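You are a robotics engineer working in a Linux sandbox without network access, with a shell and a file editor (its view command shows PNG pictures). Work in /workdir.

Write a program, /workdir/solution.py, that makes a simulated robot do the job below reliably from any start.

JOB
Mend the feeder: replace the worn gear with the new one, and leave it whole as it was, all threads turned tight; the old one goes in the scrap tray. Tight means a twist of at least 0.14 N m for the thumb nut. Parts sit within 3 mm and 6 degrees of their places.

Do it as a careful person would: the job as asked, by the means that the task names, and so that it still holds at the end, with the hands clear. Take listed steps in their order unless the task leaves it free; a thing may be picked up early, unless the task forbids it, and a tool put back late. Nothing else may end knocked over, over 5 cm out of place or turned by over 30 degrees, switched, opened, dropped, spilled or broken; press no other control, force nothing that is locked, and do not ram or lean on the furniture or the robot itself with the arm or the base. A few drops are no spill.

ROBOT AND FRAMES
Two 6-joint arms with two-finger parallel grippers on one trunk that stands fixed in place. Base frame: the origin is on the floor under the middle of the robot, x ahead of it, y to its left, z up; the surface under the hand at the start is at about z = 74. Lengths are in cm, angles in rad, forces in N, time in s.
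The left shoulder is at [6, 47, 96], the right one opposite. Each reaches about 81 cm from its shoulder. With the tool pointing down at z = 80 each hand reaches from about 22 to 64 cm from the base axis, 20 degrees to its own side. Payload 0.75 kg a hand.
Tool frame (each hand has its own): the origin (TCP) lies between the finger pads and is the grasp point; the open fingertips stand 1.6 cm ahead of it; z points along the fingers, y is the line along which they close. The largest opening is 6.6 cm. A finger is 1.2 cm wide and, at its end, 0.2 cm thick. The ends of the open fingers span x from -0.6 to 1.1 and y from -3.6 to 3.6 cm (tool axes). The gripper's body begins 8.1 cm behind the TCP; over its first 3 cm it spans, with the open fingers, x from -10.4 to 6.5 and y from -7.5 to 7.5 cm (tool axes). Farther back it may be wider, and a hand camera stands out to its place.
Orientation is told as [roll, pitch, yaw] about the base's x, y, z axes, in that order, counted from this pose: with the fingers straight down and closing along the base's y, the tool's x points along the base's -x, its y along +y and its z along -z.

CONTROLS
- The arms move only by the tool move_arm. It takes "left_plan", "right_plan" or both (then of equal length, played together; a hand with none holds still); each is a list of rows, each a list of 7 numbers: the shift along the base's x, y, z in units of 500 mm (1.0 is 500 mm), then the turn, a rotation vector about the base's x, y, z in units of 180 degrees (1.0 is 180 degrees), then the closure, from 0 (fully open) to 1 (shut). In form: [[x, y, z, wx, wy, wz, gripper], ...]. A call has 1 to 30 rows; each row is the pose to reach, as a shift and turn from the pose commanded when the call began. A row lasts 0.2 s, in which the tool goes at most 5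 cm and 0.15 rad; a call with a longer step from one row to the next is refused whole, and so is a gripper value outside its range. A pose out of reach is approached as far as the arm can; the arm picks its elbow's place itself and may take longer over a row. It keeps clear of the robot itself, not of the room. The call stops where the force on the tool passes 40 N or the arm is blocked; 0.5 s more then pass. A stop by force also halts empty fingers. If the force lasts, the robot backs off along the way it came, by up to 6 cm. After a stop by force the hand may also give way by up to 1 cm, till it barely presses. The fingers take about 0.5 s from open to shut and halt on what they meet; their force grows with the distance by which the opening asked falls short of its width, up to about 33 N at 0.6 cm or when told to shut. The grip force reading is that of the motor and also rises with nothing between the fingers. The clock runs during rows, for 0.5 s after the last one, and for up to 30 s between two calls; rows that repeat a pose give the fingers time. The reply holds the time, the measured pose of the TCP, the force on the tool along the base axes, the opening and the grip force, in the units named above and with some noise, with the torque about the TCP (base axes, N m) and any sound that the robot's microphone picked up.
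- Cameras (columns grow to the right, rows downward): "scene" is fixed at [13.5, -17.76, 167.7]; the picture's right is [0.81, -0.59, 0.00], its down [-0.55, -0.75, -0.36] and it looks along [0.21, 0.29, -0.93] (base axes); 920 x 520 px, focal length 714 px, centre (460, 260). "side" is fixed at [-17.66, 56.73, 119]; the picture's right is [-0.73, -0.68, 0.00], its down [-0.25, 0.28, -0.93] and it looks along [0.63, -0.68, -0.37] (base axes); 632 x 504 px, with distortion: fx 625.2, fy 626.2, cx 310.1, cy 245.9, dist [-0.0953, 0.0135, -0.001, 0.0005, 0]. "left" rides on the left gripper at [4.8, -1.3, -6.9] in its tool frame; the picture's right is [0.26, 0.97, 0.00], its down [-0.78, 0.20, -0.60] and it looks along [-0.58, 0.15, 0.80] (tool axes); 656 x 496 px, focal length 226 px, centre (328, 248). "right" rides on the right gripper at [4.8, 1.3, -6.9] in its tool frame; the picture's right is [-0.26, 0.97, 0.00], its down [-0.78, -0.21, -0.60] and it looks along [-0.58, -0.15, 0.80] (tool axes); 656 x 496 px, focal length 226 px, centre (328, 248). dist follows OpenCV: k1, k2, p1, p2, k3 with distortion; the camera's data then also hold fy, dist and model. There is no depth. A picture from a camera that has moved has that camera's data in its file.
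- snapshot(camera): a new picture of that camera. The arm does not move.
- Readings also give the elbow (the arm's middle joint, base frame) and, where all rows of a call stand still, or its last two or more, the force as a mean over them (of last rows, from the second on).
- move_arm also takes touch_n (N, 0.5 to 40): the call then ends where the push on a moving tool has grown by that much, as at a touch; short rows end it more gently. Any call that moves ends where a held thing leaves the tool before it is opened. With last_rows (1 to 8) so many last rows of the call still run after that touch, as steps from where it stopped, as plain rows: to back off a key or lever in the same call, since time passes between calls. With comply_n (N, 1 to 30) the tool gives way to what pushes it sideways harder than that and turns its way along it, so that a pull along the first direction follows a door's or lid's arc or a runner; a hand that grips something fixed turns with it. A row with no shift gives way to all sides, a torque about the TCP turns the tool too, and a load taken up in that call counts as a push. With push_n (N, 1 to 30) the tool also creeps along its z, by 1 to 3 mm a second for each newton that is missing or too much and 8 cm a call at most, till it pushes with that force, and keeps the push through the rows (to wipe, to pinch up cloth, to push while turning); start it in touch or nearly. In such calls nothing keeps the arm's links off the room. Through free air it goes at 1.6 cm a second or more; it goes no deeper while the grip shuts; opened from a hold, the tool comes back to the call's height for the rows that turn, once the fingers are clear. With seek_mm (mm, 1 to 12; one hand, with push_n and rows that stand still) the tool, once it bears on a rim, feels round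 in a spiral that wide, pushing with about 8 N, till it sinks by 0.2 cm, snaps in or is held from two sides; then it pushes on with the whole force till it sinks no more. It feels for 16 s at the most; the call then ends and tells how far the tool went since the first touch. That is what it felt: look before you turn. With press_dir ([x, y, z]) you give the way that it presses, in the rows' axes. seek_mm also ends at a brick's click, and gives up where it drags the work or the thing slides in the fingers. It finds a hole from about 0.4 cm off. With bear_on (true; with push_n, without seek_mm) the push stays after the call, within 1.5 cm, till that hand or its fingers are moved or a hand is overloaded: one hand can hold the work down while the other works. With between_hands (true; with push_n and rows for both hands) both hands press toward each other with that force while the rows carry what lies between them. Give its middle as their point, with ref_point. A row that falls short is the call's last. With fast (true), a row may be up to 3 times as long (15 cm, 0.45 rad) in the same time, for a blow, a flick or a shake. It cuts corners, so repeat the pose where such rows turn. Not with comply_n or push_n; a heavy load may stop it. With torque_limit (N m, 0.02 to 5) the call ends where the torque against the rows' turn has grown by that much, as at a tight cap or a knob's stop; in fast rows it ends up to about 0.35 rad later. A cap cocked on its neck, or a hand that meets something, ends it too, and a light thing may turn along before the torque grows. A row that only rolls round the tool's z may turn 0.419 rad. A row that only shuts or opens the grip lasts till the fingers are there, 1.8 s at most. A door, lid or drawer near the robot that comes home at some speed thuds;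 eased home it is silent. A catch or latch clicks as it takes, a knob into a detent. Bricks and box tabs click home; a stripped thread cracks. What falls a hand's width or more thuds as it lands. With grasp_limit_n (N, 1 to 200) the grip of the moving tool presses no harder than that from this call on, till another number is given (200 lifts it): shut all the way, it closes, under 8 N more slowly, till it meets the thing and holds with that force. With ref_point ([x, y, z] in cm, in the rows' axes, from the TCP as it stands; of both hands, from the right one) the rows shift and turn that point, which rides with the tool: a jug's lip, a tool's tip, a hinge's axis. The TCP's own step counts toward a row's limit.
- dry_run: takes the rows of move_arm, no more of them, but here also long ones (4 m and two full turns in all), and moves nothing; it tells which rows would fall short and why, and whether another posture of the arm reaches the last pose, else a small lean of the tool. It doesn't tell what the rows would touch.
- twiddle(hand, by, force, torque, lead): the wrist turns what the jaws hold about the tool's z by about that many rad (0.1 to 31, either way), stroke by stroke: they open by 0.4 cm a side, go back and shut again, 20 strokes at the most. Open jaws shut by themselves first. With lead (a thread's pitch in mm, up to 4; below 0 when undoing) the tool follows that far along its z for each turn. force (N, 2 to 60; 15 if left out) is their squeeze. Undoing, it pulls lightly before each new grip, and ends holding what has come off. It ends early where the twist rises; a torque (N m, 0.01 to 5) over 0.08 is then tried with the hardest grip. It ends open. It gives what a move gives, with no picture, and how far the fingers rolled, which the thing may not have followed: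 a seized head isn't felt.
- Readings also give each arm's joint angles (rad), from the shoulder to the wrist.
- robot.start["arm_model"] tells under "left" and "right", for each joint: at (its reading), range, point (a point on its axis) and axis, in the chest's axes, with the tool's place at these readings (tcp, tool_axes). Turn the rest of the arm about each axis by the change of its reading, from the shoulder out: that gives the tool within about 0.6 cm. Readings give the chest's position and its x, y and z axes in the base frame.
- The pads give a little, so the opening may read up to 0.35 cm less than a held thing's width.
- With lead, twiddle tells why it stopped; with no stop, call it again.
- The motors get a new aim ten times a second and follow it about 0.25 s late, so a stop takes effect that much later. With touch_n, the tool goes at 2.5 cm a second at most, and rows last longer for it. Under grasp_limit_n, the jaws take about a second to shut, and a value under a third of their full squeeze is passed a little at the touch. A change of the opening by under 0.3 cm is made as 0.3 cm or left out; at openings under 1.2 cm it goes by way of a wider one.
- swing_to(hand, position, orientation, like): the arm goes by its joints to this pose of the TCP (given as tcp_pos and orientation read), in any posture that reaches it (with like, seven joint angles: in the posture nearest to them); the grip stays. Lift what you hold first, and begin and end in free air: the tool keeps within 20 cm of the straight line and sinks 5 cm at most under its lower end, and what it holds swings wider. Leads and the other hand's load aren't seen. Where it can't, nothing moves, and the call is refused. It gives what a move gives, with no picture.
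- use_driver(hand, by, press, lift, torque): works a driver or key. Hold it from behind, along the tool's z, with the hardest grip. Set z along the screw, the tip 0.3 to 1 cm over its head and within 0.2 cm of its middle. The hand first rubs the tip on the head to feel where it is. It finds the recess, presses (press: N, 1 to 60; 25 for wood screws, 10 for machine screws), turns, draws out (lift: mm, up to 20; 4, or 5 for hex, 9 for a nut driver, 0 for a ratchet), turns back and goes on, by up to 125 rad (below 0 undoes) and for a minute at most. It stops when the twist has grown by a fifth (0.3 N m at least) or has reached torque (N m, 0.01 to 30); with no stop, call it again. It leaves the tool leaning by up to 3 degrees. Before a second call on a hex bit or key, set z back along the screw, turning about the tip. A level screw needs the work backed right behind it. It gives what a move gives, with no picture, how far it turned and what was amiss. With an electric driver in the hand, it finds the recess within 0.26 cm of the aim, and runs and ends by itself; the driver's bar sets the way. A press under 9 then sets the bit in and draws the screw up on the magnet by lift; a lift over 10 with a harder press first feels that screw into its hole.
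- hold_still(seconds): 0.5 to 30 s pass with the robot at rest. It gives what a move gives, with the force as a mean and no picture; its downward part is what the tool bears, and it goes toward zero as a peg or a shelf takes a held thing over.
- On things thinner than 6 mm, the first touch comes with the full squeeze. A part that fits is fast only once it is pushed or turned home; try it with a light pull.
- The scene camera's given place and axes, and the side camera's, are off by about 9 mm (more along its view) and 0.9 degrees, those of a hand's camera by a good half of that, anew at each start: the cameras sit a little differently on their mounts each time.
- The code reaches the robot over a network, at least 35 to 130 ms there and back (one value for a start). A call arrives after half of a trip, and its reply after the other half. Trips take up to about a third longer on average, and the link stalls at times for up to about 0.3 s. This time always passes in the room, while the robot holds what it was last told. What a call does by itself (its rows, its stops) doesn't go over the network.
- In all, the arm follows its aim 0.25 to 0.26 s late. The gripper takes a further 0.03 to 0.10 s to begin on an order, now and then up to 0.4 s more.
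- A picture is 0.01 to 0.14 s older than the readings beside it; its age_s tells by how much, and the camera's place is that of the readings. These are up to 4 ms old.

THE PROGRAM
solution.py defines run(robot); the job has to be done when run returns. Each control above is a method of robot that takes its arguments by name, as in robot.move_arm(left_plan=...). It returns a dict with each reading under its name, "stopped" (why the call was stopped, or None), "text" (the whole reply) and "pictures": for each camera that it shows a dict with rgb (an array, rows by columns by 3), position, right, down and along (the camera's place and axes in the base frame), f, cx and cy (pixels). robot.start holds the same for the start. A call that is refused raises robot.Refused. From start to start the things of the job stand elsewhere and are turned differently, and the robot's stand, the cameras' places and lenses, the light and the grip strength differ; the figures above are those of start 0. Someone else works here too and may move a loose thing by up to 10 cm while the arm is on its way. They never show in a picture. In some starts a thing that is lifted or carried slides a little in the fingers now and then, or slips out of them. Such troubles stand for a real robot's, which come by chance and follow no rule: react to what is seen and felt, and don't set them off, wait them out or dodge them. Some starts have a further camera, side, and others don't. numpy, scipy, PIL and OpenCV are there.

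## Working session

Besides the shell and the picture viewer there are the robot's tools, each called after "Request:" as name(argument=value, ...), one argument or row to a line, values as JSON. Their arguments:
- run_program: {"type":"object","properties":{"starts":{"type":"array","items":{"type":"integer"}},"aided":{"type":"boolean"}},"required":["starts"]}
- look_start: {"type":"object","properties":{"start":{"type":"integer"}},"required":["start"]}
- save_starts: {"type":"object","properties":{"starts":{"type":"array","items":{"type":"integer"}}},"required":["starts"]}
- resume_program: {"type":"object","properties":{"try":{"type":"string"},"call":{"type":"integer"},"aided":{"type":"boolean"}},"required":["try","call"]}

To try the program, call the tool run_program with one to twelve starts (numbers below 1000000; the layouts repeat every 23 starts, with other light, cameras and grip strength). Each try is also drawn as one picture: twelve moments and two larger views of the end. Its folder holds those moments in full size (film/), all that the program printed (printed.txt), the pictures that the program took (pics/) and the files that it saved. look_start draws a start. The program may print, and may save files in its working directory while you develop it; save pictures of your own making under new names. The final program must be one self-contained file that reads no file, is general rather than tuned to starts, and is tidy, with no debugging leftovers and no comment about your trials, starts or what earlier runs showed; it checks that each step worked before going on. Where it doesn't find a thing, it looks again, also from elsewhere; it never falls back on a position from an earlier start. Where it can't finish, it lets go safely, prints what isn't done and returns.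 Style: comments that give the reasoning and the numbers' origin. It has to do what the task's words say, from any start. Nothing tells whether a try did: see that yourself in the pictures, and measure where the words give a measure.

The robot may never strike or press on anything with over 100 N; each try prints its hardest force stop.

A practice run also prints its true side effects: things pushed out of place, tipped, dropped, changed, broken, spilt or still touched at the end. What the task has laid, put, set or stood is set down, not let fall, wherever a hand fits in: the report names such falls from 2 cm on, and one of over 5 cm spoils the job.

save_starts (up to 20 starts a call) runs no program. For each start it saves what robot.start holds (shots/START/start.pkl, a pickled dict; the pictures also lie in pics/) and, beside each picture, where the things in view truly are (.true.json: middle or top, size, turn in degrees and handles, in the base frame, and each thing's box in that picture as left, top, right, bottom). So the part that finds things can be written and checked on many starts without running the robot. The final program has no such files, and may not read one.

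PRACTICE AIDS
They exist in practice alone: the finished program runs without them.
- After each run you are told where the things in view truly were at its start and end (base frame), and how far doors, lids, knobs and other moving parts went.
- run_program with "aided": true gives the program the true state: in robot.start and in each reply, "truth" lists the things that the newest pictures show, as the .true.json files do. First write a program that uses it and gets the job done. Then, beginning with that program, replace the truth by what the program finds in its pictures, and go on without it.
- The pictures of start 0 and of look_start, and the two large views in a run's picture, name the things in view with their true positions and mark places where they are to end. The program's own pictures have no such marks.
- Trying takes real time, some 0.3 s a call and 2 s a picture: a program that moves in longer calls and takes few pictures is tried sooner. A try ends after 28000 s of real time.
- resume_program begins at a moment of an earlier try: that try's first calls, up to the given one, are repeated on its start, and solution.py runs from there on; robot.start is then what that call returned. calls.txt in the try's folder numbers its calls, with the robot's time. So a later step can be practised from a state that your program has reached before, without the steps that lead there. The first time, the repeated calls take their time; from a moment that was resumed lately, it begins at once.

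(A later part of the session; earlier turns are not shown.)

```bash
cd /workdir && cat dev/final.sh && dev/final.sh && cmp solution.py dev/final_034.py && wc -l src/*.py && cat src/50_job.py
```

```text
#!/bin/bash
cd /workdir; cat src/[1-5]*.py | grep -v '#dbg' > solution.py; python3 -m py_compile solution.py
   53 src/00_dbg.py
  166 src/10_geometry.py
  103 src/20_models.py
  298 src/30_vision.py
   39 src/35_bench.py
  426 src/40_hand.py
  732 src/50_job.py
 1817 total


# ---------------------------------------------------------------- the job

CARRY = 11.4        # height of fingertips or a part's foot on the way: the whole feeder is 10 high
PAD = 0.25          # the middle of the pads' ends lies this far along the tool's x
TEETH = 1.94        # what the fingers read on a gear's teeth
LEAN = 38 * DEG     # leaned so far, the gripper's body is 1.5 cm over the bench
PITCH = 0.08        # of the nut's thread
ASKED = 0.14        # N m on the nut
TIGHT = 0.21        # what it is turned to, as readings scatter by 0.03


def title(name):
    return PARTS[name].title if name in PARTS else 'scrap tray'


class Job:
    """Knows where everything is, and moves the parts one at a time.

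    Places count from the feeder as the scene camera first shows it; each hand learns its own
    errors against that. A part is in `mounted`, in `loose`, in a hand, or else has to be sought.
    """

    def __init__(self, robot):
        _J['job'] = self; robot = SPY(robot)  #dbg
        self.robot = robot
        self.hands = [Hand(robot, 'left'), Hand(robot, 'right')]
        self.active = None
        self.mounted, self.loose = ['worn', 'cover', 'nut', 'wheel'], {}
        self.last_seen, self.laid_with = {}, {}
        self.tried = []         # the tool's poses in the tries to take the part that is now wanted
        self.blocked = []       # where a part could not be laid
        self.upset = None       # the thing with which a step has just gone wrong
        self.tight = self.snapped = False
        self.thread = 0.0       # how far the nut has been undone, rad
        self.twists = []        # what the wrist has read in running it down

    # ---- what is where

    def feeder_model(self, sharp=('cover',)):
        return FRAME + [Solid(piece.stuff, piece.points + PARTS[name].seat, piece.sharp and name in sharp)
                        for name in self.mounted for piece in solids(MODEL[name])]

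    def bodies(self, but=None):
        """Everything on the bench as (model, pose)."""
        bodies = [(FRAME, self.feeder)] + [(MODEL[name], self.seat(name)) for name in self.mounted if name != but]
        return bodies + [(MODEL[name], pose) for name, pose in self.loose.items() if name != but]

    def seat(self, name, height=None):
        x, y, z = PARTS[name].seat
        return self.feeder @ Pose([x, y, z if height is None else height])

    def forget(self, name):
        self.loose.pop(name, None)
        if name in self.mounted:
            self.mounted.remove(name)

    def survey(self):
        """A scene picture with both arms out of the way."""
        self.use(None)
        view = View(self.robot.snapshot(camera='scene')['pictures']['scene'])
        self.bench = Bench(view)
        KEEP('scene', view)  #dbg
        return view

    def find_feeder(self):
        """Look for the feeder with the scene camera, then with each hand's from over its half of the bench."""
        model = self.feeder_model(sharp=('cover', 'wheel'))
        for hand in (None, None, *self.hands):
            view = self.first_view = self.survey()
            self.first_bench, self.active, others = self.bench, hand, ()
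            if hand:
                hand.travel(pointing_down([42, 8 * hand.sign, BENCH + 26]))
                view, others = hand.look(), hand.in_the_way()
                KEEP('feeder', view, hand)  #dbg
            found = scan(view, self.bench, model, turns(360, 15), others)
            merit, pose = max(found, key=itemgetter(0), default=(0, None))
            LOG('feeder', merit, pose and pose.p, pose and pose.yaw / DEG)  #dbg
            if merit > 0.55:    # the feeder scores 0.7 or more, other things under 0.4
                self.feeder = upright([*pose.p[:2], BENCH], pose.yaw)
                self.homes = dict(feeder=(self.feeder.p, 11))       # places with a radius: see may_hold
                self.last_seen = dict(tray=self.feeder.p, new=self.feeder.p)
                return
        raise Trouble('the feeder is not to be seen')

    def may_hold(self, place):
        """Whether a thing of the job can be here: not amid what else stood on the bench at first."""
        near = [length((place - known)[:2]) < reach for known, reach in self.homes.values()]
        return len(near) < 3 or any(near) or self.first_bench.room[self.first_bench.cell(place)] > 0.5

    def shade_fits(self, view, name, pose):
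        pixel = view.project(pose @ middle_of(MODEL[name]) + 0.4 * UP)
        shade = np.median(tint(cv2.getRectSubPix(view.smooth, (9, 9), tuple(pixel)))[..., 2]) - self.bench.colour[2]
        darkest, brightest = SHADES.get(name, (-np.inf, np.inf))
        return darkest < shade < brightest

    def shows(self, view, name):
        """Whether a scene picture has a loose thing at its place: it matches by over 0.65, bare bench by under 0.45."""
        outline = Outline(view, MODEL[name], self.loose[name], self.bodies(but=name), fine=False)
        return outline.match(view, 4).max() > 0.55 and self.shade_fits(view, name, self.loose[name])

    def missing(self, view):
        """The loose things that a scene picture doesn't show at their places. They will have to be sought."""
        gone = [name for name in self.loose if not self.shows(view, name)]
        LOG('gone', gone)  #dbg
        for name in gone:
            self.forget(name)
        return gone

    def tried_at(self, place):
        return [tool for tool in self.tried if length((tool @ [0, 0, TIP] - place)[:2]) < 1.8]

    def sight(self, name, view, others, earlier=None):
        """Take the likeliest place of a thing in a view: near where it last was, and not where it was sought in vain.

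        What was not there in an earlier scene picture is likelier still, and may be lying on its side.
        """
        last, rests = self.last_seen[name], turns(dict(tray=90, cover=180).get(name, 1), 10)
        found = scan(view, self.bench, MODEL[name], rests, others)
        if earlier:
            rests += [resting(name, np.pi / 2, rest.yaw) for rest in turns(360, 30) if name in FALLEN]
            fresh = scan(view.changed_since(earlier), self.bench, MODEL[name], rests, others)
            found += [(merit + 0.15, pose) for merit, pose in fresh]
            found = [(merit, pose) for merit, pose in found if self.shade_fits(view, name, pose)]
        found = [(merit - np.interp(length((pose.p - last)[:2]), [0, 20, 60], [0, 0.08, 1])
                  - 0.15 * len(self.tried_at(pose.p)), pose)
                 for merit, pose in found if self.may_hold(pose.p)]
        merit, pose = max(found, key=itemgetter(0), default=(0, None))
        LOG('sight', name, [f'{m:.2f} {(p.p - self.feeder.p)[:2]}' for m, p in sorted(found, key=lambda e: -e[0])[:5]])  #dbg
        if merit < 0.45:    # a doubtful place is worth the close look that comes before any grasp
            return False
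        pose = upright([*(pose @ middle_of(MODEL[name]))[:2], BENCH], pose.yaw)
        # A part with no bare bench round it lies in the dish or the tray.
        around = pose @ (2.5 * np.array([rest.R[0] for rest in turns(360, 30)]))
        if name != 'tray' and self.bench.bare[self.bench.cell(around)].mean() < 0.2:
            pose = Pose(view.onto_level(pose.p, BENCH + FLOOR), pose.R)
        self.loose[name] = pose
        if name in ('tray', 'new'):
            self.homes.setdefault(name, (pose.p, 7))
        self.last_seen[name] = pose.p
        TRUTH(name, pose)  #dbg
        return True

    def seek(self, name):
        """Look for a thing with the scene camera, then with a hand's from three sides of its last place.

        A falling part may have knocked others away. Those are sought first, lest they be taken for it.
        """
        view = self.survey()
        if self.missing(view) or self.sight(name, view, self.bodies(), self.first_view):
            return
        last = self.last_seen[name]
        hand = self.choose(last, self.worker, 6 * DEG)
        self.use(hand)
        hand.set_opening(OPENING)
        for yaw in np.array([0, -90, 90]) * DEG:
            above = pointing_down([*last[:2], BENCH + 19], yaw) @ Pose([3, 0, 0])
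            self.approach(hand, hand.leaned(above)[0], 0)
            if self.sight(name, self.see(hand), self.bodies() + hand.in_the_way()):
                return
        failure = Mishap if self.tried else Trouble     # places that were given up get another chance
        self.tried = []
        raise failure(f'the {title(name)} is not to be seen')

    def see(self, hand):
        """A hand picture, from which the hand's errors and the sit of its load are brought up to date."""
        view = hand.look()
        hand.see_fixed(view, self.feeder_model(), self.feeder, [(MODEL[name], at) for name, at in self.loose.items()])
        if hand.held:
            hand.see_held(view, self.bodies())
            TRUTH(hand.held, hand.pose @ hand.grip)  #dbg
        KEEP(CALLER(hand), view, hand)  #dbg
        return view

    def spot(self, hand, view, name, reach):
        """Find a loose thing in a hand picture, near where it should be."""
        expected, others = self.loose.pop(name), self.bodies() + hand.in_the_way()
        pose, merit = make_out(view, name, expected, others, reach)
        LOG('spot', name, merit, 'tilt', pose.tilt / DEG, pose.p - self.feeder.p, 'moved', pose.p - expected.p)  #dbg
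        TRUTH(name, pose)  #dbg
        if merit < THERE:
            raise Mishap(f'the {title(name)} is not where it was')
        self.loose[name], self.last_seen[name] = pose, pose.p

    def sits(self, hand, view, name, height):
        """How far a part is seen over this height on its pin; None if it isn't seen there."""
        place, others = self.seat(name, height), self.bodies(but=name) + hand.in_the_way()
        starts = [place.shifted(UP * dz) for dz in (0, 0.4, -0.4)]
        fit = fit_part(view, name, starts, place, [0.05, 0.05, 0.5, 0.02, 0.02, 0.08], others)
        LOG('sits', name, fit.merit, fit.count, fit.pose.p - place.p)  #dbg
        TRUTH(name, fit.pose)  #dbg
        return fit.pose.p[2] - place.p[2] if fit.merit > THERE else None

    # ---- getting about

    def use(self, hand):
        """Only one arm is over the work at a time; the other waits at its own side, out of the scene picture."""
        if self.active not in (None, hand):
            rest = self.active
            rest.travel(rest.pose.shifted(UP * max(0, CARRY + 6 - rest.height)), self.parked(rest))
            rest.swing(rest.command)
        self.active = hand
        if hand and not hand.calibrated:
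            self.calibrate(hand)

    @staticmethod
    def parked(hand):
        return pointing_down([28, 45 * hand.sign, 100])

    def calibrate(self, hand):
        """Look at the fingers and the feeder from well above, then closer."""
        for back, aside, height in ((6, 0, 18), (9, 4, 20), (5, -3, 16), (10, 0, 24)):
            hand.set_opening(OPENING)
            hand.travel(pointing_down(self.feeder.p + [-back, aside * hand.sign, height]))
            view = hand.look()
            known = hand.see_fingers(view) and hand.see_fixed(view, self.feeder_model(), self.feeder)
            KEEP('calib', view, hand)  #dbg
            if known:
                hand.set_opening(3.0)
                hand.see_fingers(hand.look())
                hand.travel(pointing_down(self.feeder.p + [-4, 0, CARRY + TIP + 0.5]))
                view = hand.look()
                hand.calibrated = hand.see_fixed(view, self.feeder_model(), self.feeder)
                KEEP('calib', view, hand)  #dbg
                if hand.calibrated:
                    return
            hand.forget()
        raise Trouble(f'the {hand.side} camera does not show the feeder')

    def approach(self, hand, tool, height):
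        """Go over everything to a pose, but stay so far above it."""
        def aloft(pose):
            return pose.shifted(UP * max(0, CARRY - hand.height_at(pose)))
        hand.travel(aloft(hand.pose), aloft(tool), tool.shifted(UP * height))

    def clearance(self, tool, opening, but=None):
        """The least gap round the gripper. What else shows on the bench is taken to be 3 cm high."""
        own = gripper_points(opening)
        points, body = tool @ own, tool @ own[own[:, 2] < -5]
        high = body[:, 2] - BENCH
        gaps = [self.bench.gap(points), high.min(), np.maximum(high - 3, self.bench.room[self.bench.cell(body)]).min()]
        return min(gaps + [piece.gap(pose.inv() @ points) for model, pose in self.bodies(but)
                           for piece in solids(model) if piece.points[:, 2].max() > FLOOR])

    def stance(self, hand, tools, name, yaw, axis=UP):
        """The best of these tool poses, leaned as far as the reach asks.

        Room round the gripper counts most; then a tool along the part's axis, a lean that the pads
        can pivot with, and another side than in a try that failed; last the wished yaw.
        """
        def room(tool):
            return self.clearance(tool, self.opening(name), but=name)

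        def cost(tool):
            failed = sum(abs(wrap(tool.yaw - other.yaw)) < 50 * DEG for other in self.tried_at(tool @ [0, 0, TIP]))
            return (np.interp(room(tool), [-5, 0, 1.5], [260, 9, 0]) + 100 * (not hand.attains(tool))
                    + 8 * angle_between(axis, -tool.R[:, 2]) + 12 * abs(tool.R[2, 1]) + 3 * abs(axis @ tool.R[:, 1])
                    + 5 * failed + axis[2] ** 2 * abs(wrap(tool.yaw - yaw)))

        best = min((hand.leaned(tool)[0] for tool in tools), key=cost)
        LOG('stance', name, 'yaw', best.yaw / DEG, 'lean', 180 - best.tilt / DEG, 'to axis', angle_between(axis, -best.R[:, 2]) / DEG, 'room', room(best), 'cost', cost(best))  #dbg
        if not hand.held:
            self.tried.append(best)
        # The shapes are known to some millimetres only. As the hand feels its way down, each try may dare more.
        if room(best) < -0.3 * max(len(self.tried), 1):
            raise Mishap(f'there is no room for the gripper at the {title(name)}')
        return best

    def fallen(self, name):
        return name in self.loose and self.loose[name].tilt > 20 * DEG

    def opening(self, name):
        return PARTS[name].opening + 0.6 * self.fallen(name)

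    @property
    def across(self):
        """The tool's yaw at the feeder: the fingers close across the cover, clear of the posts."""
        return self.feeder.yaw - np.pi / 2

    @staticmethod
    def grasp(name, place, yaw, pad=PAD):
        return pointing_down(place + UP * (PARTS[name].tips + TIP), yaw) @ Pose([-pad, 0, 0])

    # ---- taking

    def close_on(self, hand, name, tool):
        """Go down round a part and shut the fingers. On a gear's teeth they are too low: it is taken by its hub."""
< truncated lines 300-442 >
...id[:, 0], 0)
                + np.linalg.norm(grid - self.feeder.p, axis=1) + np.maximum(grid[:, 0] - self.feeder.p[0], 0))
        return grid[np.argsort(cost)]

    def lay_aside(self, hand, reachers):
        """Lay the load on bare bench, where these hands can take it again.

        A fallen part was taken with the tool leaning one way and is laid with it leaning the other. So it
        drops onto its foot, or from its head onto its side; for that case there must be room to do this again.
        """
        name, twice = hand.held, hand.grip.tilt < 115 * DEG
        spots = self.free_spots(name, reachers)
        spots = spots[:240:4] if hand.holds_fallen else spots[:40]
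        square_first = sorted(range(-150, 181, 30), key=lambda angle: (angle % 90 > 0, abs(angle)))
        wishes = ((2.0, LEAN, twice), (0.7, LEAN, twice), (0.7, LEAN, False), (0.7, 0.7 * LEAN, False))
        for (margin, lean, again), yaw, spot in product(wishes, self.across + np.radians(square_first), spots):
            tools = [self.laying(hand, spot, yaw, lean)]
            if again:
                tools.append(self.laying(hand, spot, yaw + np.pi, 0.75 * lean))
            if all(self.clearance(tool, PARTS[name].opening) > margin and hand.reaches(tool) for tool in tools):
                LOG('lay', name, spot - self.feeder.p, yaw / DEG, 'lean', 180 - tools[0].tilt / DEG, 'tilt', (tools[0] @ hand.grip).tilt / DEG, 'margin', margin, again, 'room', self.bench.room[self.bench.cell(spot)])  #dbg
                self.approach(hand, tools[0], 2.5)
                self.see(hand)
                self.set_down(hand, self.laying(hand, spot, yaw, lean))
                return
        raise Trouble('there is no room on the bench')

    def scrap(self, hand):
        """Stand the worn gear in the tray; in a far tray, 1.5 cm to the near side."""
        def aim(yaws):
            tray = self.loose['tray'].p + UP * FLOOR
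            spot = tray + 1.5 * unit((hand.shoulder - tray) * [1, 1, 0]) * (hand.lean_at(tray) > 0)
            return self.stance(hand, [upright(spot, yaw) @ hand.grip.inv() for yaw in yaws], 'worn', self.across)

        tool = aim(self.feeder.yaw + np.arange(24) * np.pi / 12)
        self.approach(hand, tool, 5.0)
        self.spot(hand, self.see(hand), 'tray', 45)
        tool = aim([(tool @ hand.grip).yaw])
        hand.travel(tool.shifted(UP * 2.5))
        self.set_down(hand, tool)

    def off_pin(self, hand):
        """How far the load is seen beside and over the place where it should rest.

        In touch the links give, so the readings are up to 0.4 cm low; such a picture isn't kept in mind.
        """
        name, error, doubt = hand.held, hand.error, hand.doubt
        hand.doubt = hand.widened([0.1, 0.1, 0.3])
        self.see(hand)
        miss = hand.pose @ hand.point - self.seat(name, PARTS[name].rests).p
        hand.error, hand.doubt = error, doubt
        LOG('put_on', name, 'aside', length(miss[:2]), 'over', miss[2])  #dbg
        return length(miss[:2]), miss[2]

    def put_on(self, hand):
        """Thread the load onto its pin. If it stays on the tip, the hole is felt for; then it is aimed anew."""
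        name, part = hand.held, PARTS[hand.held]

        def at(height):
            return self.seat(name, height) @ upright([0, 0, 0], spin) @ hand.grip.inv()

        spin = np.pi * (abs(wrap((self.feeder @ hand.grip.inv()).yaw - self.across)) > np.pi / 2)
        self.approach(hand, at(part.entry), 2.0)
        self.see(hand)
        for wide in (3, 4, 6):
            hand.slide(at(part.entry + 0.9))
            self.see(hand)
            hand.slide(at(part.entry + 0.35))
            hand.settle(at(part.entry + 0.35))
            hand.heard.clear()
            hand.slide(at(part.rests - 0.9), 0.25, 8)
            aside, over = self.off_pin(hand)
            if aside < 0.45 and over > 0.2:
                hand.feel(wide)
                aside, over = self.off_pin(hand)
            if aside < 0.45 and over <= 0.2:    # beside its pin, a part is 0.8 cm off at the least
                break
            hand.relax()
            hand.rise(part.entry + 1.2 - hand.height, 25)
        else:
            raise Mishap(f'the {part.title} does not go on')
        if name == 'wheel':
            hand.slide(hand.pose.shifted(-0.6 * UP), 0.25, 20, until='snap')
        self.let_go(hand)
        self.snapped = name == 'wheel' and 'snap' in hand.heard
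        self.mounted.append(name)
        if self.sits(hand, self.see(hand), name, part.rests) is None:
            raise Mishap(f'the {part.title} has not stayed on')

    def press_wheel(self, hand):
        """Press on the wheel with the shut fingers till it snaps, or bears well over the 25 N that a push fit takes."""
        top = pointing_down(self.seat('wheel').p + UP * (1.6 + TIP), self.across) @ Pose([-PAD, 0, 0])
        self.approach(hand, top, 1.5)
        hand.set_opening(0.2)
        hand.swing(hand.command)
        self.see(hand)
        hand.heard.clear()
        hand.slide(top.shifted(-1.0 * UP), 0.25, 33, until='snap')
        borne = hand.bearing
        hand.relax()
        hand.travel(top.shifted(UP * 2))
        self.snapped = 'snap' in hand.heard or borne > 33
        if not self.snapped:
            raise Mishap('the feed wheel has not snapped on')

    # ---- the thumb nut

    def nut_height(self):
        return PARTS['nut'].seat[2] + np.clip(PITCH * self.thread / (2 * np.pi), 0, 0.5)

    def grip_nut(self, hand, roll):
        """From just over the nut, roll the wrist to this angle and take the nut on the wrist's axis."""
        hand.roll(roll - hand.rolled)
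        tool = self.grasp('nut', self.seat('nut', self.nut_height()).p, hand.pose.yaw, pad=0)
        self.close_on(hand, 'nut', tool)

    def release_nut(self, hand):
        hand.relax()
        hand.set_opening(PARTS['nut'].opening)

    def unscrew(self, hand):
        """Turn the nut back stroke by stroke, till a light pull lifts it. Its 0.5 cm of thread take about seven."""
        self.reach_for(hand, 'nut', self.grasp('nut', self.seat('nut').p, self.across, pad=0))
        for _ in range(16):
            self.grip_nut(hand, -STROKE)
            start = hand.rolled
            hand.roll(STROKE - start)
            self.thread += hand.rolled - start
            STATE(hand, f'undone {self.thread:.1f}')  #dbg
            place = self.seat('nut', self.nut_height())
            held = hand.pose.inv() @ place
            if hand.rise(0.7, limit=10):
                self.hold(hand, 'nut', hand.pose @ held)
                return
            self.release_nut(hand)
        raise Trouble('the thumb nut does not come off')

    def turn_nut(self, hand, angle):
        """Turn the gripped nut clockwise, and tell the twist beyond the wrist's friction.

        That friction is the usual reading, as the nut runs freely nearly all the way.
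        """
        hand.roll(-angle)
        self.thread -= angle
        self.twists.append(hand.twist)
        LOG(f'  screw #{_J["n"]} {self.thread:.2f} tw {hand.twist:.2f} over {hand.twist - np.median(self.twists[:30]):.2f} w {hand.width} B {hand.bearing:.1f} z {hand.height:.2f}')  #dbg
        return hand.twist - np.median(self.twists[:30])

    def stroke_down(self, hand):
        """One stroke; True if it ended early on the nut's twist. Once the nut bears, that grows by 0.7 N m per rad.

        Over 0.07 N m is more than the readings' scatter, and the steps are then short. Pads that slip
        would walk off the nut after a radian, so 0.7 rad under such a twist end the stroke too.
        """
        self.grip_nut(hand, STROKE)
        over, hard = [0.0] * 7, False
        while hand.rolled > 0.1 - STROKE and not hard:
            # The last stroke of undoing may have been idle, so the seat can come that much earlier.
            angle = 0.1 if max(over[-3:]) > 0.07 else 0.25 if self.thread < 2 * STROKE + 1 else 1.0
            over.append(self.turn_nut(hand, min(angle, hand.rolled + STROKE)))
            hard = np.median(over[-3:]) >= TIGHT or over[-7] > 0.07 and np.mean(over[-7:]) > 0.07
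        self.release_nut(hand)
        return hard

    def screw_down(self, hand):
        """Run the nut down till it is hard to turn, see that it is down, and try its twist with a fresh grip."""
        tool = self.grasp('nut', self.seat('nut', self.nut_height()).p, self.across, pad=0)
        self.reach_for(hand, 'nut', tool)
        if not any(self.stroke_down(hand) for _ in range(12)):
            raise Mishap('the thumb nut does not get tight')
        hand.rise(1.5)
        hand.roll(hand.sign * hand.angles_for(tool)[5] - hand.rolled)
        gap = self.sits(hand, self.see(hand), 'nut', None)
        if gap is None or gap > 0.15:
            raise Mishap('the thumb nut is hard to turn, but not down')
        self.grip_nut(hand, hand.rolled)
        self.tight = any(self.turn_nut(hand, 0.05) >= ASKED + 0.03 for _ in range(4))
        LOG('PROBE', self.twists[-1] - np.median(self.twists[:30]))  #dbg
        self.release_nut(hand)
        hand.rise(1.5)
        if not self.tight:
            raise Mishap('the thumb nut has given way when tried')

    # ---- the steps

    def choose(self, place, first, lean):
        """The hand for a place: `first`, unless it would lean more than this and the other is better off."""
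        second = self.hands[first is self.hands[0]]
        return first if first.lean_at(place) <= max(lean, second.lean_at(place) + 3 * DEG) else second

    def recover(self):
        """After a mishap, get the hand clear. A part that was on the feeder or in the hand may now be on its pin."""
        name, hand = self.upset, self.active
        if hand and hand.held:
            hand.relax()
            hand.rise(1.5, 30)
        elif hand:
            place, was_up = hand.pose.p, name not in self.last_seen
            if hand.closure == 1:
                hand.set_opening(PARTS[name].opening)
            hand.rise(1.0)
            hand.travel(hand.pose.shifted(UP * max(0, CARRY - hand.height)))
            hand.swing(hand.command)
            on_pin = was_up and hand is self.worker and length((place - self.seat(name).p)[:2]) < 5
            if on_pin:
                hand.set_opening(PARTS[name].opening)
                hand.travel(self.grasp(name, self.seat(name, CARRY).p, self.across))
                on_pin = self.sits(hand, self.see(hand), name, PARTS[name].seat[2]) is not None
            self.forget(name)
            if on_pin:
                self.mounted.append(name)
            else:
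                self.last_seen.setdefault(name, place)
        self.upset = None

    def move(self, name, goal):
        """Bring a part to the 'bench', the 'tray' or the 'feeder'. What one hand can't reach, the other hands on."""
        giver = self.choose(self.loose['tray'].p, self.worker, 12 * DEG) if goal == 'tray' else self.worker
        taker = self.worker if name in self.mounted else self.choose(self.loose[name].p, giver, 6 * DEG)
        self.use(taker)
        (self.take_off if name in self.mounted else self.pick_up)(taker, name)
        if not taker.held:
            return
        # A part that is 10 degrees off the fingers' axis would jam on its pin: it is laid down and taken anew.
        askew = taker.holds_fallen or goal == 'feeder' and taker.grip.tilt < 170 * DEG
        if taker is not giver:
            self.lay_aside(taker, self.hands)
        elif goal == 'bench' or askew:
            self.lay_aside(giver, [giver])
        else:
            (self.scrap if goal == 'tray' else self.put_on)(giver)

    def fasten(self, name):
        self.use(self.worker)
        (self.screw_down if name == 'nut' else self.press_wheel)(self.worker)

    def scrapped(self):
        both = 'tray' in self.loose and 'worn' in self.loose
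        return both and np.abs(self.loose['tray'].inv() @ self.loose['worn'].p)[:2].max() < 4.6

    def to_do(self):
        """What is not done yet, in its order, as (words, thing, step)."""
        held = {hand.held: hand for hand in self.hands if hand.held}
        steps = [('get clear of', self.upset, self.recover)] if self.upset else []
        steps += [('lay down', name, partial(self.lay_aside, hand, [hand])) for name, hand in held.items()]
        steps += [('find', name, partial(self.seek, name)) for name in ('tray', 'cover', 'wheel', 'new', 'worn', 'nut')
                  if name not in [*self.mounted, *self.loose, *held]]
        stripping = 'worn' in self.mounted
        if stripping:
            steps += [('take off', name, partial(self.move, name, 'bench')) for name in self.mounted[:0:-1]]
        if not self.scrapped():
            steps.append(('scrap', 'worn', partial(self.move, 'worn', 'tray')))
        for name in ('new', 'cover', 'nut', 'wheel'):
            if stripping or name not in self.mounted:
                steps.append(('put on', name, partial(self.move, name, 'feeder')))
            if name in ('nut', 'wheel') and not (self.tight if name == 'nut' else self.snapped):
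                steps.append(('fasten', name, partial(self.fasten, name)))
        return steps

    def run(self):
        for hand in self.hands:
            hand.swing(hand.angles_for(self.parked(hand)))
        self.find_feeder()
        self.worker = min(self.hands, key=lambda hand: length(self.seat('nut').p - hand.shoulder))
        for name in ('tray', 'new'):
            self.sight(name, self.first_view, self.bodies())
        tries = Counter()
        while self.to_do() or self.missing(self.survey()):      # that last look also clears the hands
            words, name, step = self.to_do()[0]
            tries[words, name] += 1
            if tries[words, name] > 16:
                raise Trouble(f'all tries to {words} the {title(name)} have failed')
            try:
                LOG('MOVE', words, name, f'#{_J.get("n")}')  #dbg
                step()
            except (Mishap, self.robot.Refused) as mishap:
                print(f'Trying again: {mishap}.')
                LOG('MISHAP', mishap, f'#{_J.get("n")}')  #dbg
                self.upset = name
        LOG('DONE', f'#{_J.get("n")}')  #dbg

    def withdraw(self):
        """End with empty hands, clear of the work. A load that can't be laid anywhere is lowered till it is borne."""
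        hand = self.active
        if hand and hand.held:
            hand.slide(hand.pose.shifted(-UP * (hand.height + 1)))
            self.let_go(hand)
        elif hand:
            hand.rise(1.0)
        self.use(None)


def run(robot):
    job = Job(robot)
    try:
        job.run()
    except (Trouble, Mishap, robot.Refused) as trouble:
        print(f'Not finished: {trouble}.')
        print('Not done:', '; '.join(f'{words} the {title(name)}' for words, name, _ in job.to_do()))
        LOG('FAILED', trouble)  #dbg
        with suppress(Mishap, robot.Refused):
            job.withdraw()
```

```bash
cd /workdir && cat src/40_hand.py
```

```text
# ---------------------------------------------------------------- a hand

class Mishap(Exception):
    """A step has not worked, but may when it is begun afresh."""


class Trouble(Exception):
    """The job can't be finished."""


# Command minus reading, per joint (rad): its mean under the arm's own weight, and the friction's
# dead band to either side of that, as they read when the arm steps to and fro in free air.
SAG = np.array([0.0, -0.023, -0.010, 0.0, 0.0, 0.0])
PLAY = np.array([0.004, 0.016, 0.008, 0.002, 0.003, 0.007])
WRIST = 20.0        # from the TCP back to the wrist's centre
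EASY_REACH = 59.3   # from the shoulder to the wrist's centre; the straight arm has 60.5
STRAIGHT = 0.45     # least reading of the elbow, which is straight at 0.21
TRUNK = 26.0        # least x of a low, upright tool: the robot guards its trunk from 25.3 on
STROKE = 2.85       # the wrist rolls this far to either side of its middle
OPENING = 6.7       # opening per unit of closure, with the pads just touching at closure 0.99
ROW_UNITS = np.repeat([50, np.pi], 3)


class Hand:
    """An arm with its gripper and camera, steered by where the tool truly is.

    The readings are off by joint zero errors, and the camera by its mount. Those are estimated
    (a Kalman filter) from every picture that shows the feeder or the fingers. The state is:
    6 joint offsets, the mount's twist in the tool frame, and a shift of the arm's base.
    """

    def __init__(self, robot, side):
        self.robot, self.side, self.sign = robot, side, 1 if side == 'left' else -1
        model, chest = robot.start['arm_model'][side], np.array(robot.start['chest position'])
        self.joints = [j for j, axis in enumerate(model['axis']) if any(axis)]
        self.zero = np.array(model['at'])[self.joints]
        self.limits = np.array(model['range'])[self.joints] + [0.06, -0.06]
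        self.limits[2, 0] = STRAIGHT
        self.axes = [unit(model['axis'][j]) for j in self.joints]
        self.pivots = [chest + model['point'][j] for j in self.joints]
        self.home = Pose(chest + model['tcp'], Rotation.from_matrix(np.array(model['tool_axes']).T).as_matrix())
        self.shoulder = self.pivots[1]
        # The left camera's right, down and along in the tool frame; the right camera is its mirror image.
        axes = np.array([[0.2562, 0.9666, 0], [-0.7755, 0.2055, -0.597], [-0.577, 0.153, 0.8023]])
        axes[[0, 1, 2], [0, 1, 1]] *= self.sign
        self.given_mount = Pose([4.8, -1.3 * self.sign, -6.9], Rotation.from_matrix(axes.T).as_matrix())
        self.forget()
        self.closure, self.heard, self.calibrated = 0.0, set(), False
        self.held = self.grip = self.held_width = None
        self.q = np.array(robot.start[side + '_joint angles'])[self.joints]
        self.take(robot.start)
        self.command = self.q + SAG / 2
        # A picture's data give the read pose too, but for a fixed offset.
        seen = View(robot.start['pictures'][side]).pose @ self.given_mount.inv()
        self.picture_offset = self.chain(self.q)[0].minus(seen)

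    # ---- kinematics

    def chain(self, q):
        """The tool's pose at these joint angles, and its twist per joint."""
        pose, axes, pivots = Pose(), [], []
        for axis, pivot, angle in zip(self.axes, self.pivots, q - self.zero):
            axes.append(pose.R @ axis)
            pivots.append(pose @ pivot)
            R = turn(axis * angle)
            pose = pose @ Pose(pivot - R @ pivot, R)
        pose = pose @ self.home
        return pose, np.r_[np.cross(axes, pose.p - np.array(pivots)).T, np.transpose(axes)]

    def solve(self, pose, q, limits):
        """Joint angles for a pose. At a joint's limit the place goes first and the tool leans."""
        scale = np.array([1, 1, 1, 1.5, 1.5, 1.5])
        low, high = limits.T
        for _ in range(40):
            at, jacobian = self.chain(q)
            miss, jacobian = scale * pose.minus(at), scale[:, None] * jacobian
            free = np.ones(6, bool)
            for _ in range(2):
                J = jacobian * free
                step = np.linalg.solve(J.T @ J + 1e-3 * np.eye(6), J.T @ miss)
                free &= ~(((q <= low) & (step < 0)) | ((q >= high) & (step > 0)))
            last, q = q, np.clip(q + step * min(1, 0.3 / (np.abs(step).max() + 1e-9)), low, high)
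            if np.abs(q - last).max() < 2e-5:
                break
        return q

    def true_pose(self, q, error=None):
        error = self.error if error is None else error
        return self.chain(q + error[:6])[0].shifted(error[12:])

    def angles_for(self, pose, q=None):
        """The readings at which the tool truly has this pose."""
        limits = np.r_[self.limits[:5], [[-np.inf, np.inf]]] + self.error[:6, None]
        q = self.solve(pose.shifted(-self.error[12:]), (self.q if q is None else q) + self.error[:6], limits)
        q = q - self.error[:6]
        return np.r_[q[:5], np.clip(wrap(q[5]), *self.limits[5])]

    def leaned(self, pose):
        """The pose, leaned about the fingertips till the wrist is within easy reach, and that lean.

        Near the trunk it leans the other way: each 6 degrees let the fingertips come 1 cm closer.
        """
        lean = min(6 * (TRUNK - self.chain(self.angles_for(pose))[0].p[0]), 24) * DEG
        if lean > 0:
            return pose.turned(turn([0, lean, 0]), [0, 0, TIP]), lean
        shoulder = self.shoulder + self.error[12:]
        axis = unit(np.cross(UP, shoulder - pose.p))
        for lean in np.arange(60) * DEG:
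            tool = pose.turned(turn(axis * lean), [0, 0, TIP])
            if length(tool @ [0, 0, -WRIST] - shoulder) < EASY_REACH:
                break
        return tool, lean

    def attains(self, pose):
        """Whether the wrist's joints allow this pose, with the wrist clear of the trunk."""
        q = self.angles_for(pose)
        return (abs(q[5]) < STROKE and length(self.true_pose(q).minus(pose)[3:]) < 3 * DEG
                and (pose @ [0, 0, -WRIST])[0] > min(TRUNK, pose.p[0]) - 4)

    def reaches(self, pose):
        return self.leaned(pose)[1] == 0 and self.attains(pose)

    def lean_at(self, place):
        return self.leaned(pointing_down(place + UP * (TIP + 1)))[1]

    def camera(self, error=None):
        error = self.error if error is None else error
        return self.true_pose(self.q, error) @ self.given_mount.plus(error[6:12])

    @property
    def pose(self):
        return self.true_pose(self.q)

    @property
    def point(self):
        """The point of the tool that is steered: the foot of what it holds upright, or else between the fingertips."""
        return self.grip.p if self.held and not self.holds_fallen else np.array([0, 0, TIP])

    @property
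    def holds_fallen(self):
        return self.grip.tilt < 150 * DEG

    def height_at(self, pose):
        return (pose @ self.point)[2] - BENCH

    @property
    def height(self):
        return self.height_at(self.pose)

    # ---- readings and their errors

    def forget(self):
        """Before any picture, the errors are only known by their told size."""
        joints, mount, base = np.array([2.5, 1, 1, 3, 3, 3]) * DEG, [0.45] * 3 + [0.4 * DEG] * 3, [1.5, 1.5, 0.4]
        self.error, self.doubt = np.zeros(15), np.diag(np.r_[joints, mount, base] ** 2)

    def widened(self, shift):
        """The doubt of the errors, were the arm also off by about this shift and each joint by 0.3 degrees."""
        return self.doubt + np.diag(np.square([0.3 * DEG] * 6 + [0] * 6 + shift))

    def take(self, reply):
        """Note a reply. The joint readings are coarse; the TCP's reading gives finer angles."""
        def read(name):
            return reply[f'{self.side}_{name}']
        R = Rotation.from_euler('xyz', read('orientation')).as_matrix() @ TOOL_DOWN
        self.moved_to(self.refined(Pose(read('tcp_pos'), R), np.array(read('joint angles'))[self.joints]))
        self.width, self.stopped = read('width'), reply['stopped']
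        self.force = np.array(reply.get(self.side + '_mean force', read('wrist_force')))
        self.twist = -np.array(read('wrist_torque')) @ R[:, 2]      # against turning clockwise
        for line in reply['text'].splitlines():
            if line.startswith('heard'):
                self.heard.update(re.findall('[a-z]+', line))
        self.reply = reply  #dbg
        NOTE(self, reply)  #dbg

    @property
    def bearing(self):
        """The upward force on the tool as the shoulder alone tells it; the elbow's friction drops out."""
        arm = self.chain(self.q)[0] @ [0, 0, -WRIST] - self.shoulder
        return self.force[2] - arm[2] * (self.force[:2] @ arm[:2]) / (arm[:2] @ arm[:2])

    def refined(self, pose, q):
        """Joint angles that suit a pose, read to 0.01 cm and 1 mrad, and these angles, read to 4 mrad."""
        at, jacobian = self.chain(q)
        J = jacobian / np.r_[[0.01] * 3, [0.001] * 3][:, None]
        miss = pose.minus(at) / np.r_[[0.01] * 3, [0.001] * 3]
        return q + np.linalg.solve(J.T @ J + np.eye(6) / 0.004 ** 2, J.T @ miss)

    def moved_to(self, q):
        """The links bend differently in another posture, so old pictures count for less there."""
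        way = length(self.chain(q)[0].p - self.chain(self.q)[0].p) + 3 * abs(q[5] - self.q[5])
        drift = np.r_[np.array([0.01, 0.015, 0.015, 0.03, 0.03, 0.02]) * DEG, np.zeros(6), [0.004] * 3]
        self.doubt = self.doubt + np.diag(drift ** 2) * way
        self.q = q

    def sensitivity(self, measure):
        now = measure(self.error)
        return np.array([measure(self.error + e).minus(now) for e in 1e-4 * np.eye(15)]).T / 1e-4

    def learn(self, measure, fit, floor):
        """Correct the errors so that measure(errors), a pose, comes to what a fit has found."""
        H = self.sensitivity(measure)
        noise = np.linalg.inv(fit.weight + 1e-6 * np.eye(6)) + np.diag(np.square(floor))
        gain = self.doubt @ H.T @ np.linalg.inv(H @ self.doubt @ H.T + noise)
        self.error = self.error + gain @ fit.pose.minus(measure(self.error))
        self.doubt = (np.eye(15) - gain @ H) @ self.doubt
        self.doubt = (self.doubt + self.doubt.T) / 2

    def look(self):
        view = View(self.robot.snapshot(camera=self.side)['pictures'][self.side])
        self.moved_to(self.refined((view.pose @ self.given_mount.inv()).plus(self.picture_offset), self.q))
        view.pose = self.camera()
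        return view

    def in_the_way(self):
        """What rides with the hand and hides things from its camera."""
        riders = [(fingers(self.width), self.pose)]
        return riders + ([(MODEL[self.held], self.pose @ self.grip)] if self.held else [])

    def see_fingers(self, view):
        """Find the camera's mount from where the fingers show."""
        model, tool, camera = fingers(self.width), self.pose, view.pose
        starts = [tool.shifted(camera.R[:, 2] * d) for d in (-0.8, -0.4, 0, 0.4, 0.8)]
        start = search(view, model, starts, (), 36)[0]      # 1 cm of error in the mount makes about 25 px
        start = Pose(start @ [0, 0, TIP] - tool.R[:, 2] * TIP, tool.R)
        fit = Fit(view, model, start, tool, [0.5] * 3 + [0.4 * DEG] * 3, reaches=(6, 4, 3, 2, 1.5))
        LOG('fingers', self.side, fit.share, fit.count, fit.pose.minus(tool))  #dbg
        if fit.share < 0.7:
            return False
        self.learn(lambda e: camera @ self.given_mount.plus(e[6:12]).inv(), fit, [0.02] * 3 + [0.2 * DEG] * 3)
        view.pose = self.camera()
        return True

    def see_fixed(self, view, model, place, others=()):
        """Correct the errors from the feeder, whose place is known. It is sought within twice their deviation."""
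        camera, others = view.pose, list(others) + self.in_the_way()

        def shown(error):
            return camera @ self.camera(error).inv() @ place

        def sought(doubt):
            H = self.sensitivity(shown)
            spread = 4 * H @ doubt @ H.T + np.diag(np.square([0.1] * 3 + [0.5 * DEG] * 3))
            scale = view.f / length(place.p - camera.p)
            reach = int(np.clip(scale * np.sqrt(np.trace(spread[:3, :3])), 6, 60))
            starts = [place]
            if reach > 15:      # so far off, the outline's size, turn and parallax differ too
                middle = Pose(place.p + 5 * UP)
                starts = [middle @ Pose(unit(middle.p - camera.p) * d, turn(UP * a * DEG)) @ middle.inv() @ place
                          for a in (-7, -3.5, 0, 3.5, 7) for d in (-1, 0, 1)]
                starts += [place.shifted(0.9 * way.R[0]) for way in turns(360, 45)]
            start = search(view, model, starts, others, reach)[0]
            self.reach = reach  #dbg
            return Fit(view, model, start, place, spread, others, (6, 5, 4, 3, 2, 1.5) if reach > 15 else (3, 2, 1.5))

        fit = sought(self.doubt)
        # From right over the feeder, 0.85 or more of its outline fits. If less does, the errors were learnt wrongly.
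        if fit.share < 0.8 and length((self.pose.p - place.p)[:2]) < 6:
            doubt = self.widened([0.7] * 3)
            wider = sought(doubt)
            LOG('WIDER', fit.share, wider.share)  #dbg
            if wider.share > 0.85:
                fit, self.doubt = wider, doubt
        LOG('fixed', self.side, self.reach, fit.share, fit.count, (fit.pose @ [0, 0, 8] - place @ [0, 0, 8]), fit.pose.minus(place)[3:] / DEG)  #dbg
        if fit.share < 0.6 or fit.count < 50:
            return False
        self.learn(shown, fit, [0.01] * 3 + [0.1 * DEG] * 3)
        view.pose = self.camera()
        return True

    def see_held(self, view, others):
        """Find how the held part sits. The pads fix it along y; it may have slid or tipped between them."""
        tool, model, others = self.pose, MODEL[self.held], list(others) + [(fingers(self.width), self.pose)]
        expected, axes = tool @ self.grip, np.kron(np.eye(2), tool.R)
        tipping = dict(cover=5, new=3).get(self.held, 1.5) * DEG     # the tilt of the other parts hardly shows
        spinning = 5 * DEG if self.held == 'nut' else 1 * DEG
        spread = axes @ np.diag(np.square([0.4, 0.04, 0.25, 1 * DEG, tipping, spinning])) @ axes.T
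        fit = fit_part(view, self.held, [expected], expected, spread, others)
        start = search(view, model, [expected.shifted(tool.R[:, 2] * d) for d in (-0.4, 0, 0.4, 0.8)], others, 14)[0]
        moved = fit_part(view, self.held, [start], expected, spread, others)
        LOG('held', self.held, fit.share, fit.count, (tool.inv() @ fit.pose).minus(self.grip) / np.repeat([1, DEG], 3), '|', moved.share, moved.count, (tool.inv() @ moved.pose).minus(self.grip) / np.repeat([1, DEG], 3))  #dbg
        fit = moved if moved.share > fit.share + 0.02 else fit
        if fit.share > 0.45:
            self.grip = tool.inv() @ fit.pose

    # ---- motion

    def ended(self, reply):
        """Note how a move has ended. False if it was stopped, which also moves the command to where the arm is."""
        self.take(reply)
        if self.stopped:
            self.command = self.q.copy()
        if self.held and ('left the tool' in (self.stopped or '') or self.width < 0.6 * self.held_width):
            lost, self.held = self.held, None
            raise Mishap(f'the {PARTS[lost].title} slipped out of the fingers')
        return not self.stopped

    def play(self, rows, **options):
        return self.ended(self.robot.move_arm(**{self.side + '_plan': rows}, **options))

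    def send(self, commands):
        """Play joint commands as rows, with more put between them to keep under a row's 5 cm and 0.15 rad."""
        waypoints = [self.chain(self.command)[0]]
        for command in commands:
            last = waypoints[-1]
            twist = self.chain(command)[0].minus(last)
            n = max(1, int(np.ceil(max(length(twist[:3]) / 4.5, length(twist[3:]) / 0.14))))
            waypoints += [last.plus(twist * (i + 1) / n) for i in range(n)]
        for i in range(0, len(waypoints) - 1, 30):
            origin, part = waypoints[i], waypoints[i + 1:i + 31]
            if not self.play([np.r_[pose.minus(origin) / ROW_UNITS, self.closure].tolist() for pose in part]):
                return False
        self.command = np.array(commands[-1])
        return True

    def swing(self, q):
        """Go to these joint angles. Rows only shift the command; after this it is known exactly."""
        like = np.zeros(7)
        like[self.joints] = q
        pose = self.chain(q)[0]
        angles = Rotation.from_matrix(pose.R @ TOOL_DOWN).as_euler('xyz')
        reply = self.robot.swing_to(hand=self.side, position=pose.p.tolist(), orientation=angles.tolist(),
                                    like=like.tolist())
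        self.command = q
        self.ended(reply)

    def travel(self, *poses):
        """Go through free air along straight lines, to within a few millimetres."""
        q, steps = self.q, []
        for pose in poses:
            start, end = q, self.angles_for(pose, q)
            a, b = self.true_pose(start).p, self.true_pose(end).p
            n = max(2, int(np.ceil(max(length(b - a) / 3, np.abs(end - start).max() / 0.12))))
            for share in np.arange(1, n + 1) / n:
                between = start + (end - start) * share
                before, q = q, self.angles_for(Pose(a + (b - a) * share, self.true_pose(between).R), between)
                steps.append(q + SAG + 0.6 * np.clip((q - before) / 0.003, -1, 1) * PLAY)
        if not self.send(steps + steps[-1:]):
            raise Mishap(f'the {self.side} arm was stopped on its way')

    def step(self, goal, rise):
        """Rise by so much (sink, if below 0) while the steered point is brought over its place in `goal`.

        The wrist has the least friction, so it takes out the last 0.15 cm, and the lean that this
        leaves is put up with to 1 degree. Errors are taken out by 0.6 per step, as joints slip in
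        jerks. Where the base or the shoulder has to turn round, its command skips the dead band.
        """
        now, point = self.pose, self.point
        aim = self.true_pose(self.angles_for(goal.shifted(UP * (self.height + rise - self.height_at(goal)))))
        miss, spin = 0.6 * (goal @ point - now @ point)[:2], 0.6 * aim.minus(now)[3:]
        coarse = beyond(miss, 0.6 * 0.15)
        R = turn(np.r_[beyond(spin[:2], 0.6 * DEG), beyond(spin[2:], 0.15 * DEG)])
        way = self.angles_for(now.turned(R, point).shifted(np.r_[coarse, rise])) - self.q
        wrist = self.chain(self.q + self.error[:6])[1][:, 3:5]
        lever = wrist[:3] + np.cross(wrist[3:].T, now.R @ point).T
        way[3:5] += np.linalg.solve(lever[:2], miss - coarse)
        wish = [np.sign(way[0]) * (abs(way[0]) > 0.0007), -np.sign(rise), 0, 0, 0, 0]
        lacking = SAG + 0.6 * PLAY * wish - (self.command - self.q)
        slack = np.where(lacking * wish > 0, lacking, 0)
        rows = max(1, int(abs(rise) / 0.3))
        done = self.send([self.command + slack + way * (i + 1) / rows for i in range(rows)])
        STATE(self, '   step', goal)  #dbg
        # The shoulder pushes with 0.6 N for each mrad of lead. With far less, the robot has held the rows back.
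        if (self.command - self.q)[1] > 0.02 + 0.002 * max(self.bearing, 0):
            LOG('NOTE held back')  #dbg
            self.relax()
            return False
        return done

    def slide(self, goal, pace=0.3, limit=7.0, until=None):
        """Go straight up or down to a pose. False if more than `limit` N resist; free air reads up to 5."""
        way = np.sign(self.height_at(goal) - self.height)
        for _ in range(60):
            rest = way * (self.height_at(goal) - self.height)
            if rest < 0.1 or until in self.heard:
                return True
            if not self.step(goal, way * min(rest, pace)) or -way * self.bearing > limit:
                break
        return False

    def rise(self, by, limit=12.0):
        return self.slide(self.pose.shifted(UP * by), 0.45, limit)

    def settle(self, goal, within=0.07):
        """Take out what is left of the error. Near full stretch a step may overshoot by 0.6 cm in height.

        Where the height is good, a slight sinking keeps the shoulder's friction one way.
        """
        for attempt in range(12):
            miss = goal @ self.point - self.pose @ self.point
            level = abs(miss[2]) < 0.17 + 0.01 * attempt
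            if level and length(miss[:2]) < within + 0.01 * attempt or self.bearing > 8:
                return
            self.step(goal, -0.02 if level else 0.7 * miss[2])

    def feel(self, wide):
        """Let the robot feel round for the hole in a spiral so many mm wide, and push the load down into it."""
        down = self.chain(self.angles_for(self.pose.shifted(-UP)))[0].p - self.chain(self.q)[0].p
        self.play([[0] * 6 + [self.closure]] * 2, push_n=10, seek_mm=wide, press_dir=unit(down).tolist())
        STATE(self, 'felt')  #dbg
        self.relax()

    def relax(self):
        """Put every joint's command in the middle of its dead band: the tool then pushes nowhere."""
        self.swing(self.q + SAG)

    def set_opening(self, width):
        self.closure = float(np.clip(0.99 - width / OPENING, 0, 1))
        self.send([self.command] * 2)

    def roll(self, angle):
        """Turn the last joint alone, in rows of under 0.419 rad; more than 0 is anticlockwise from above."""
        calls = int(np.ceil(abs(angle) / 3))
        for _ in range(calls):
            part = self.sign * angle / calls
            n, axis = int(np.ceil(abs(part) / 0.4)), self.chain(self.command)[1][3:, 5]
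            rows = [[0, 0, 0, *(axis * part * (i + 1) / n / np.pi), self.closure] for i in range(n)]
            if not self.play(rows):
                raise Mishap(f'the {self.side} wrist was stopped')
            self.command = self.command + [0, 0, 0, 0, 0, part]

    @property
    def rolled(self):
        return self.sign * self.q[5]
```

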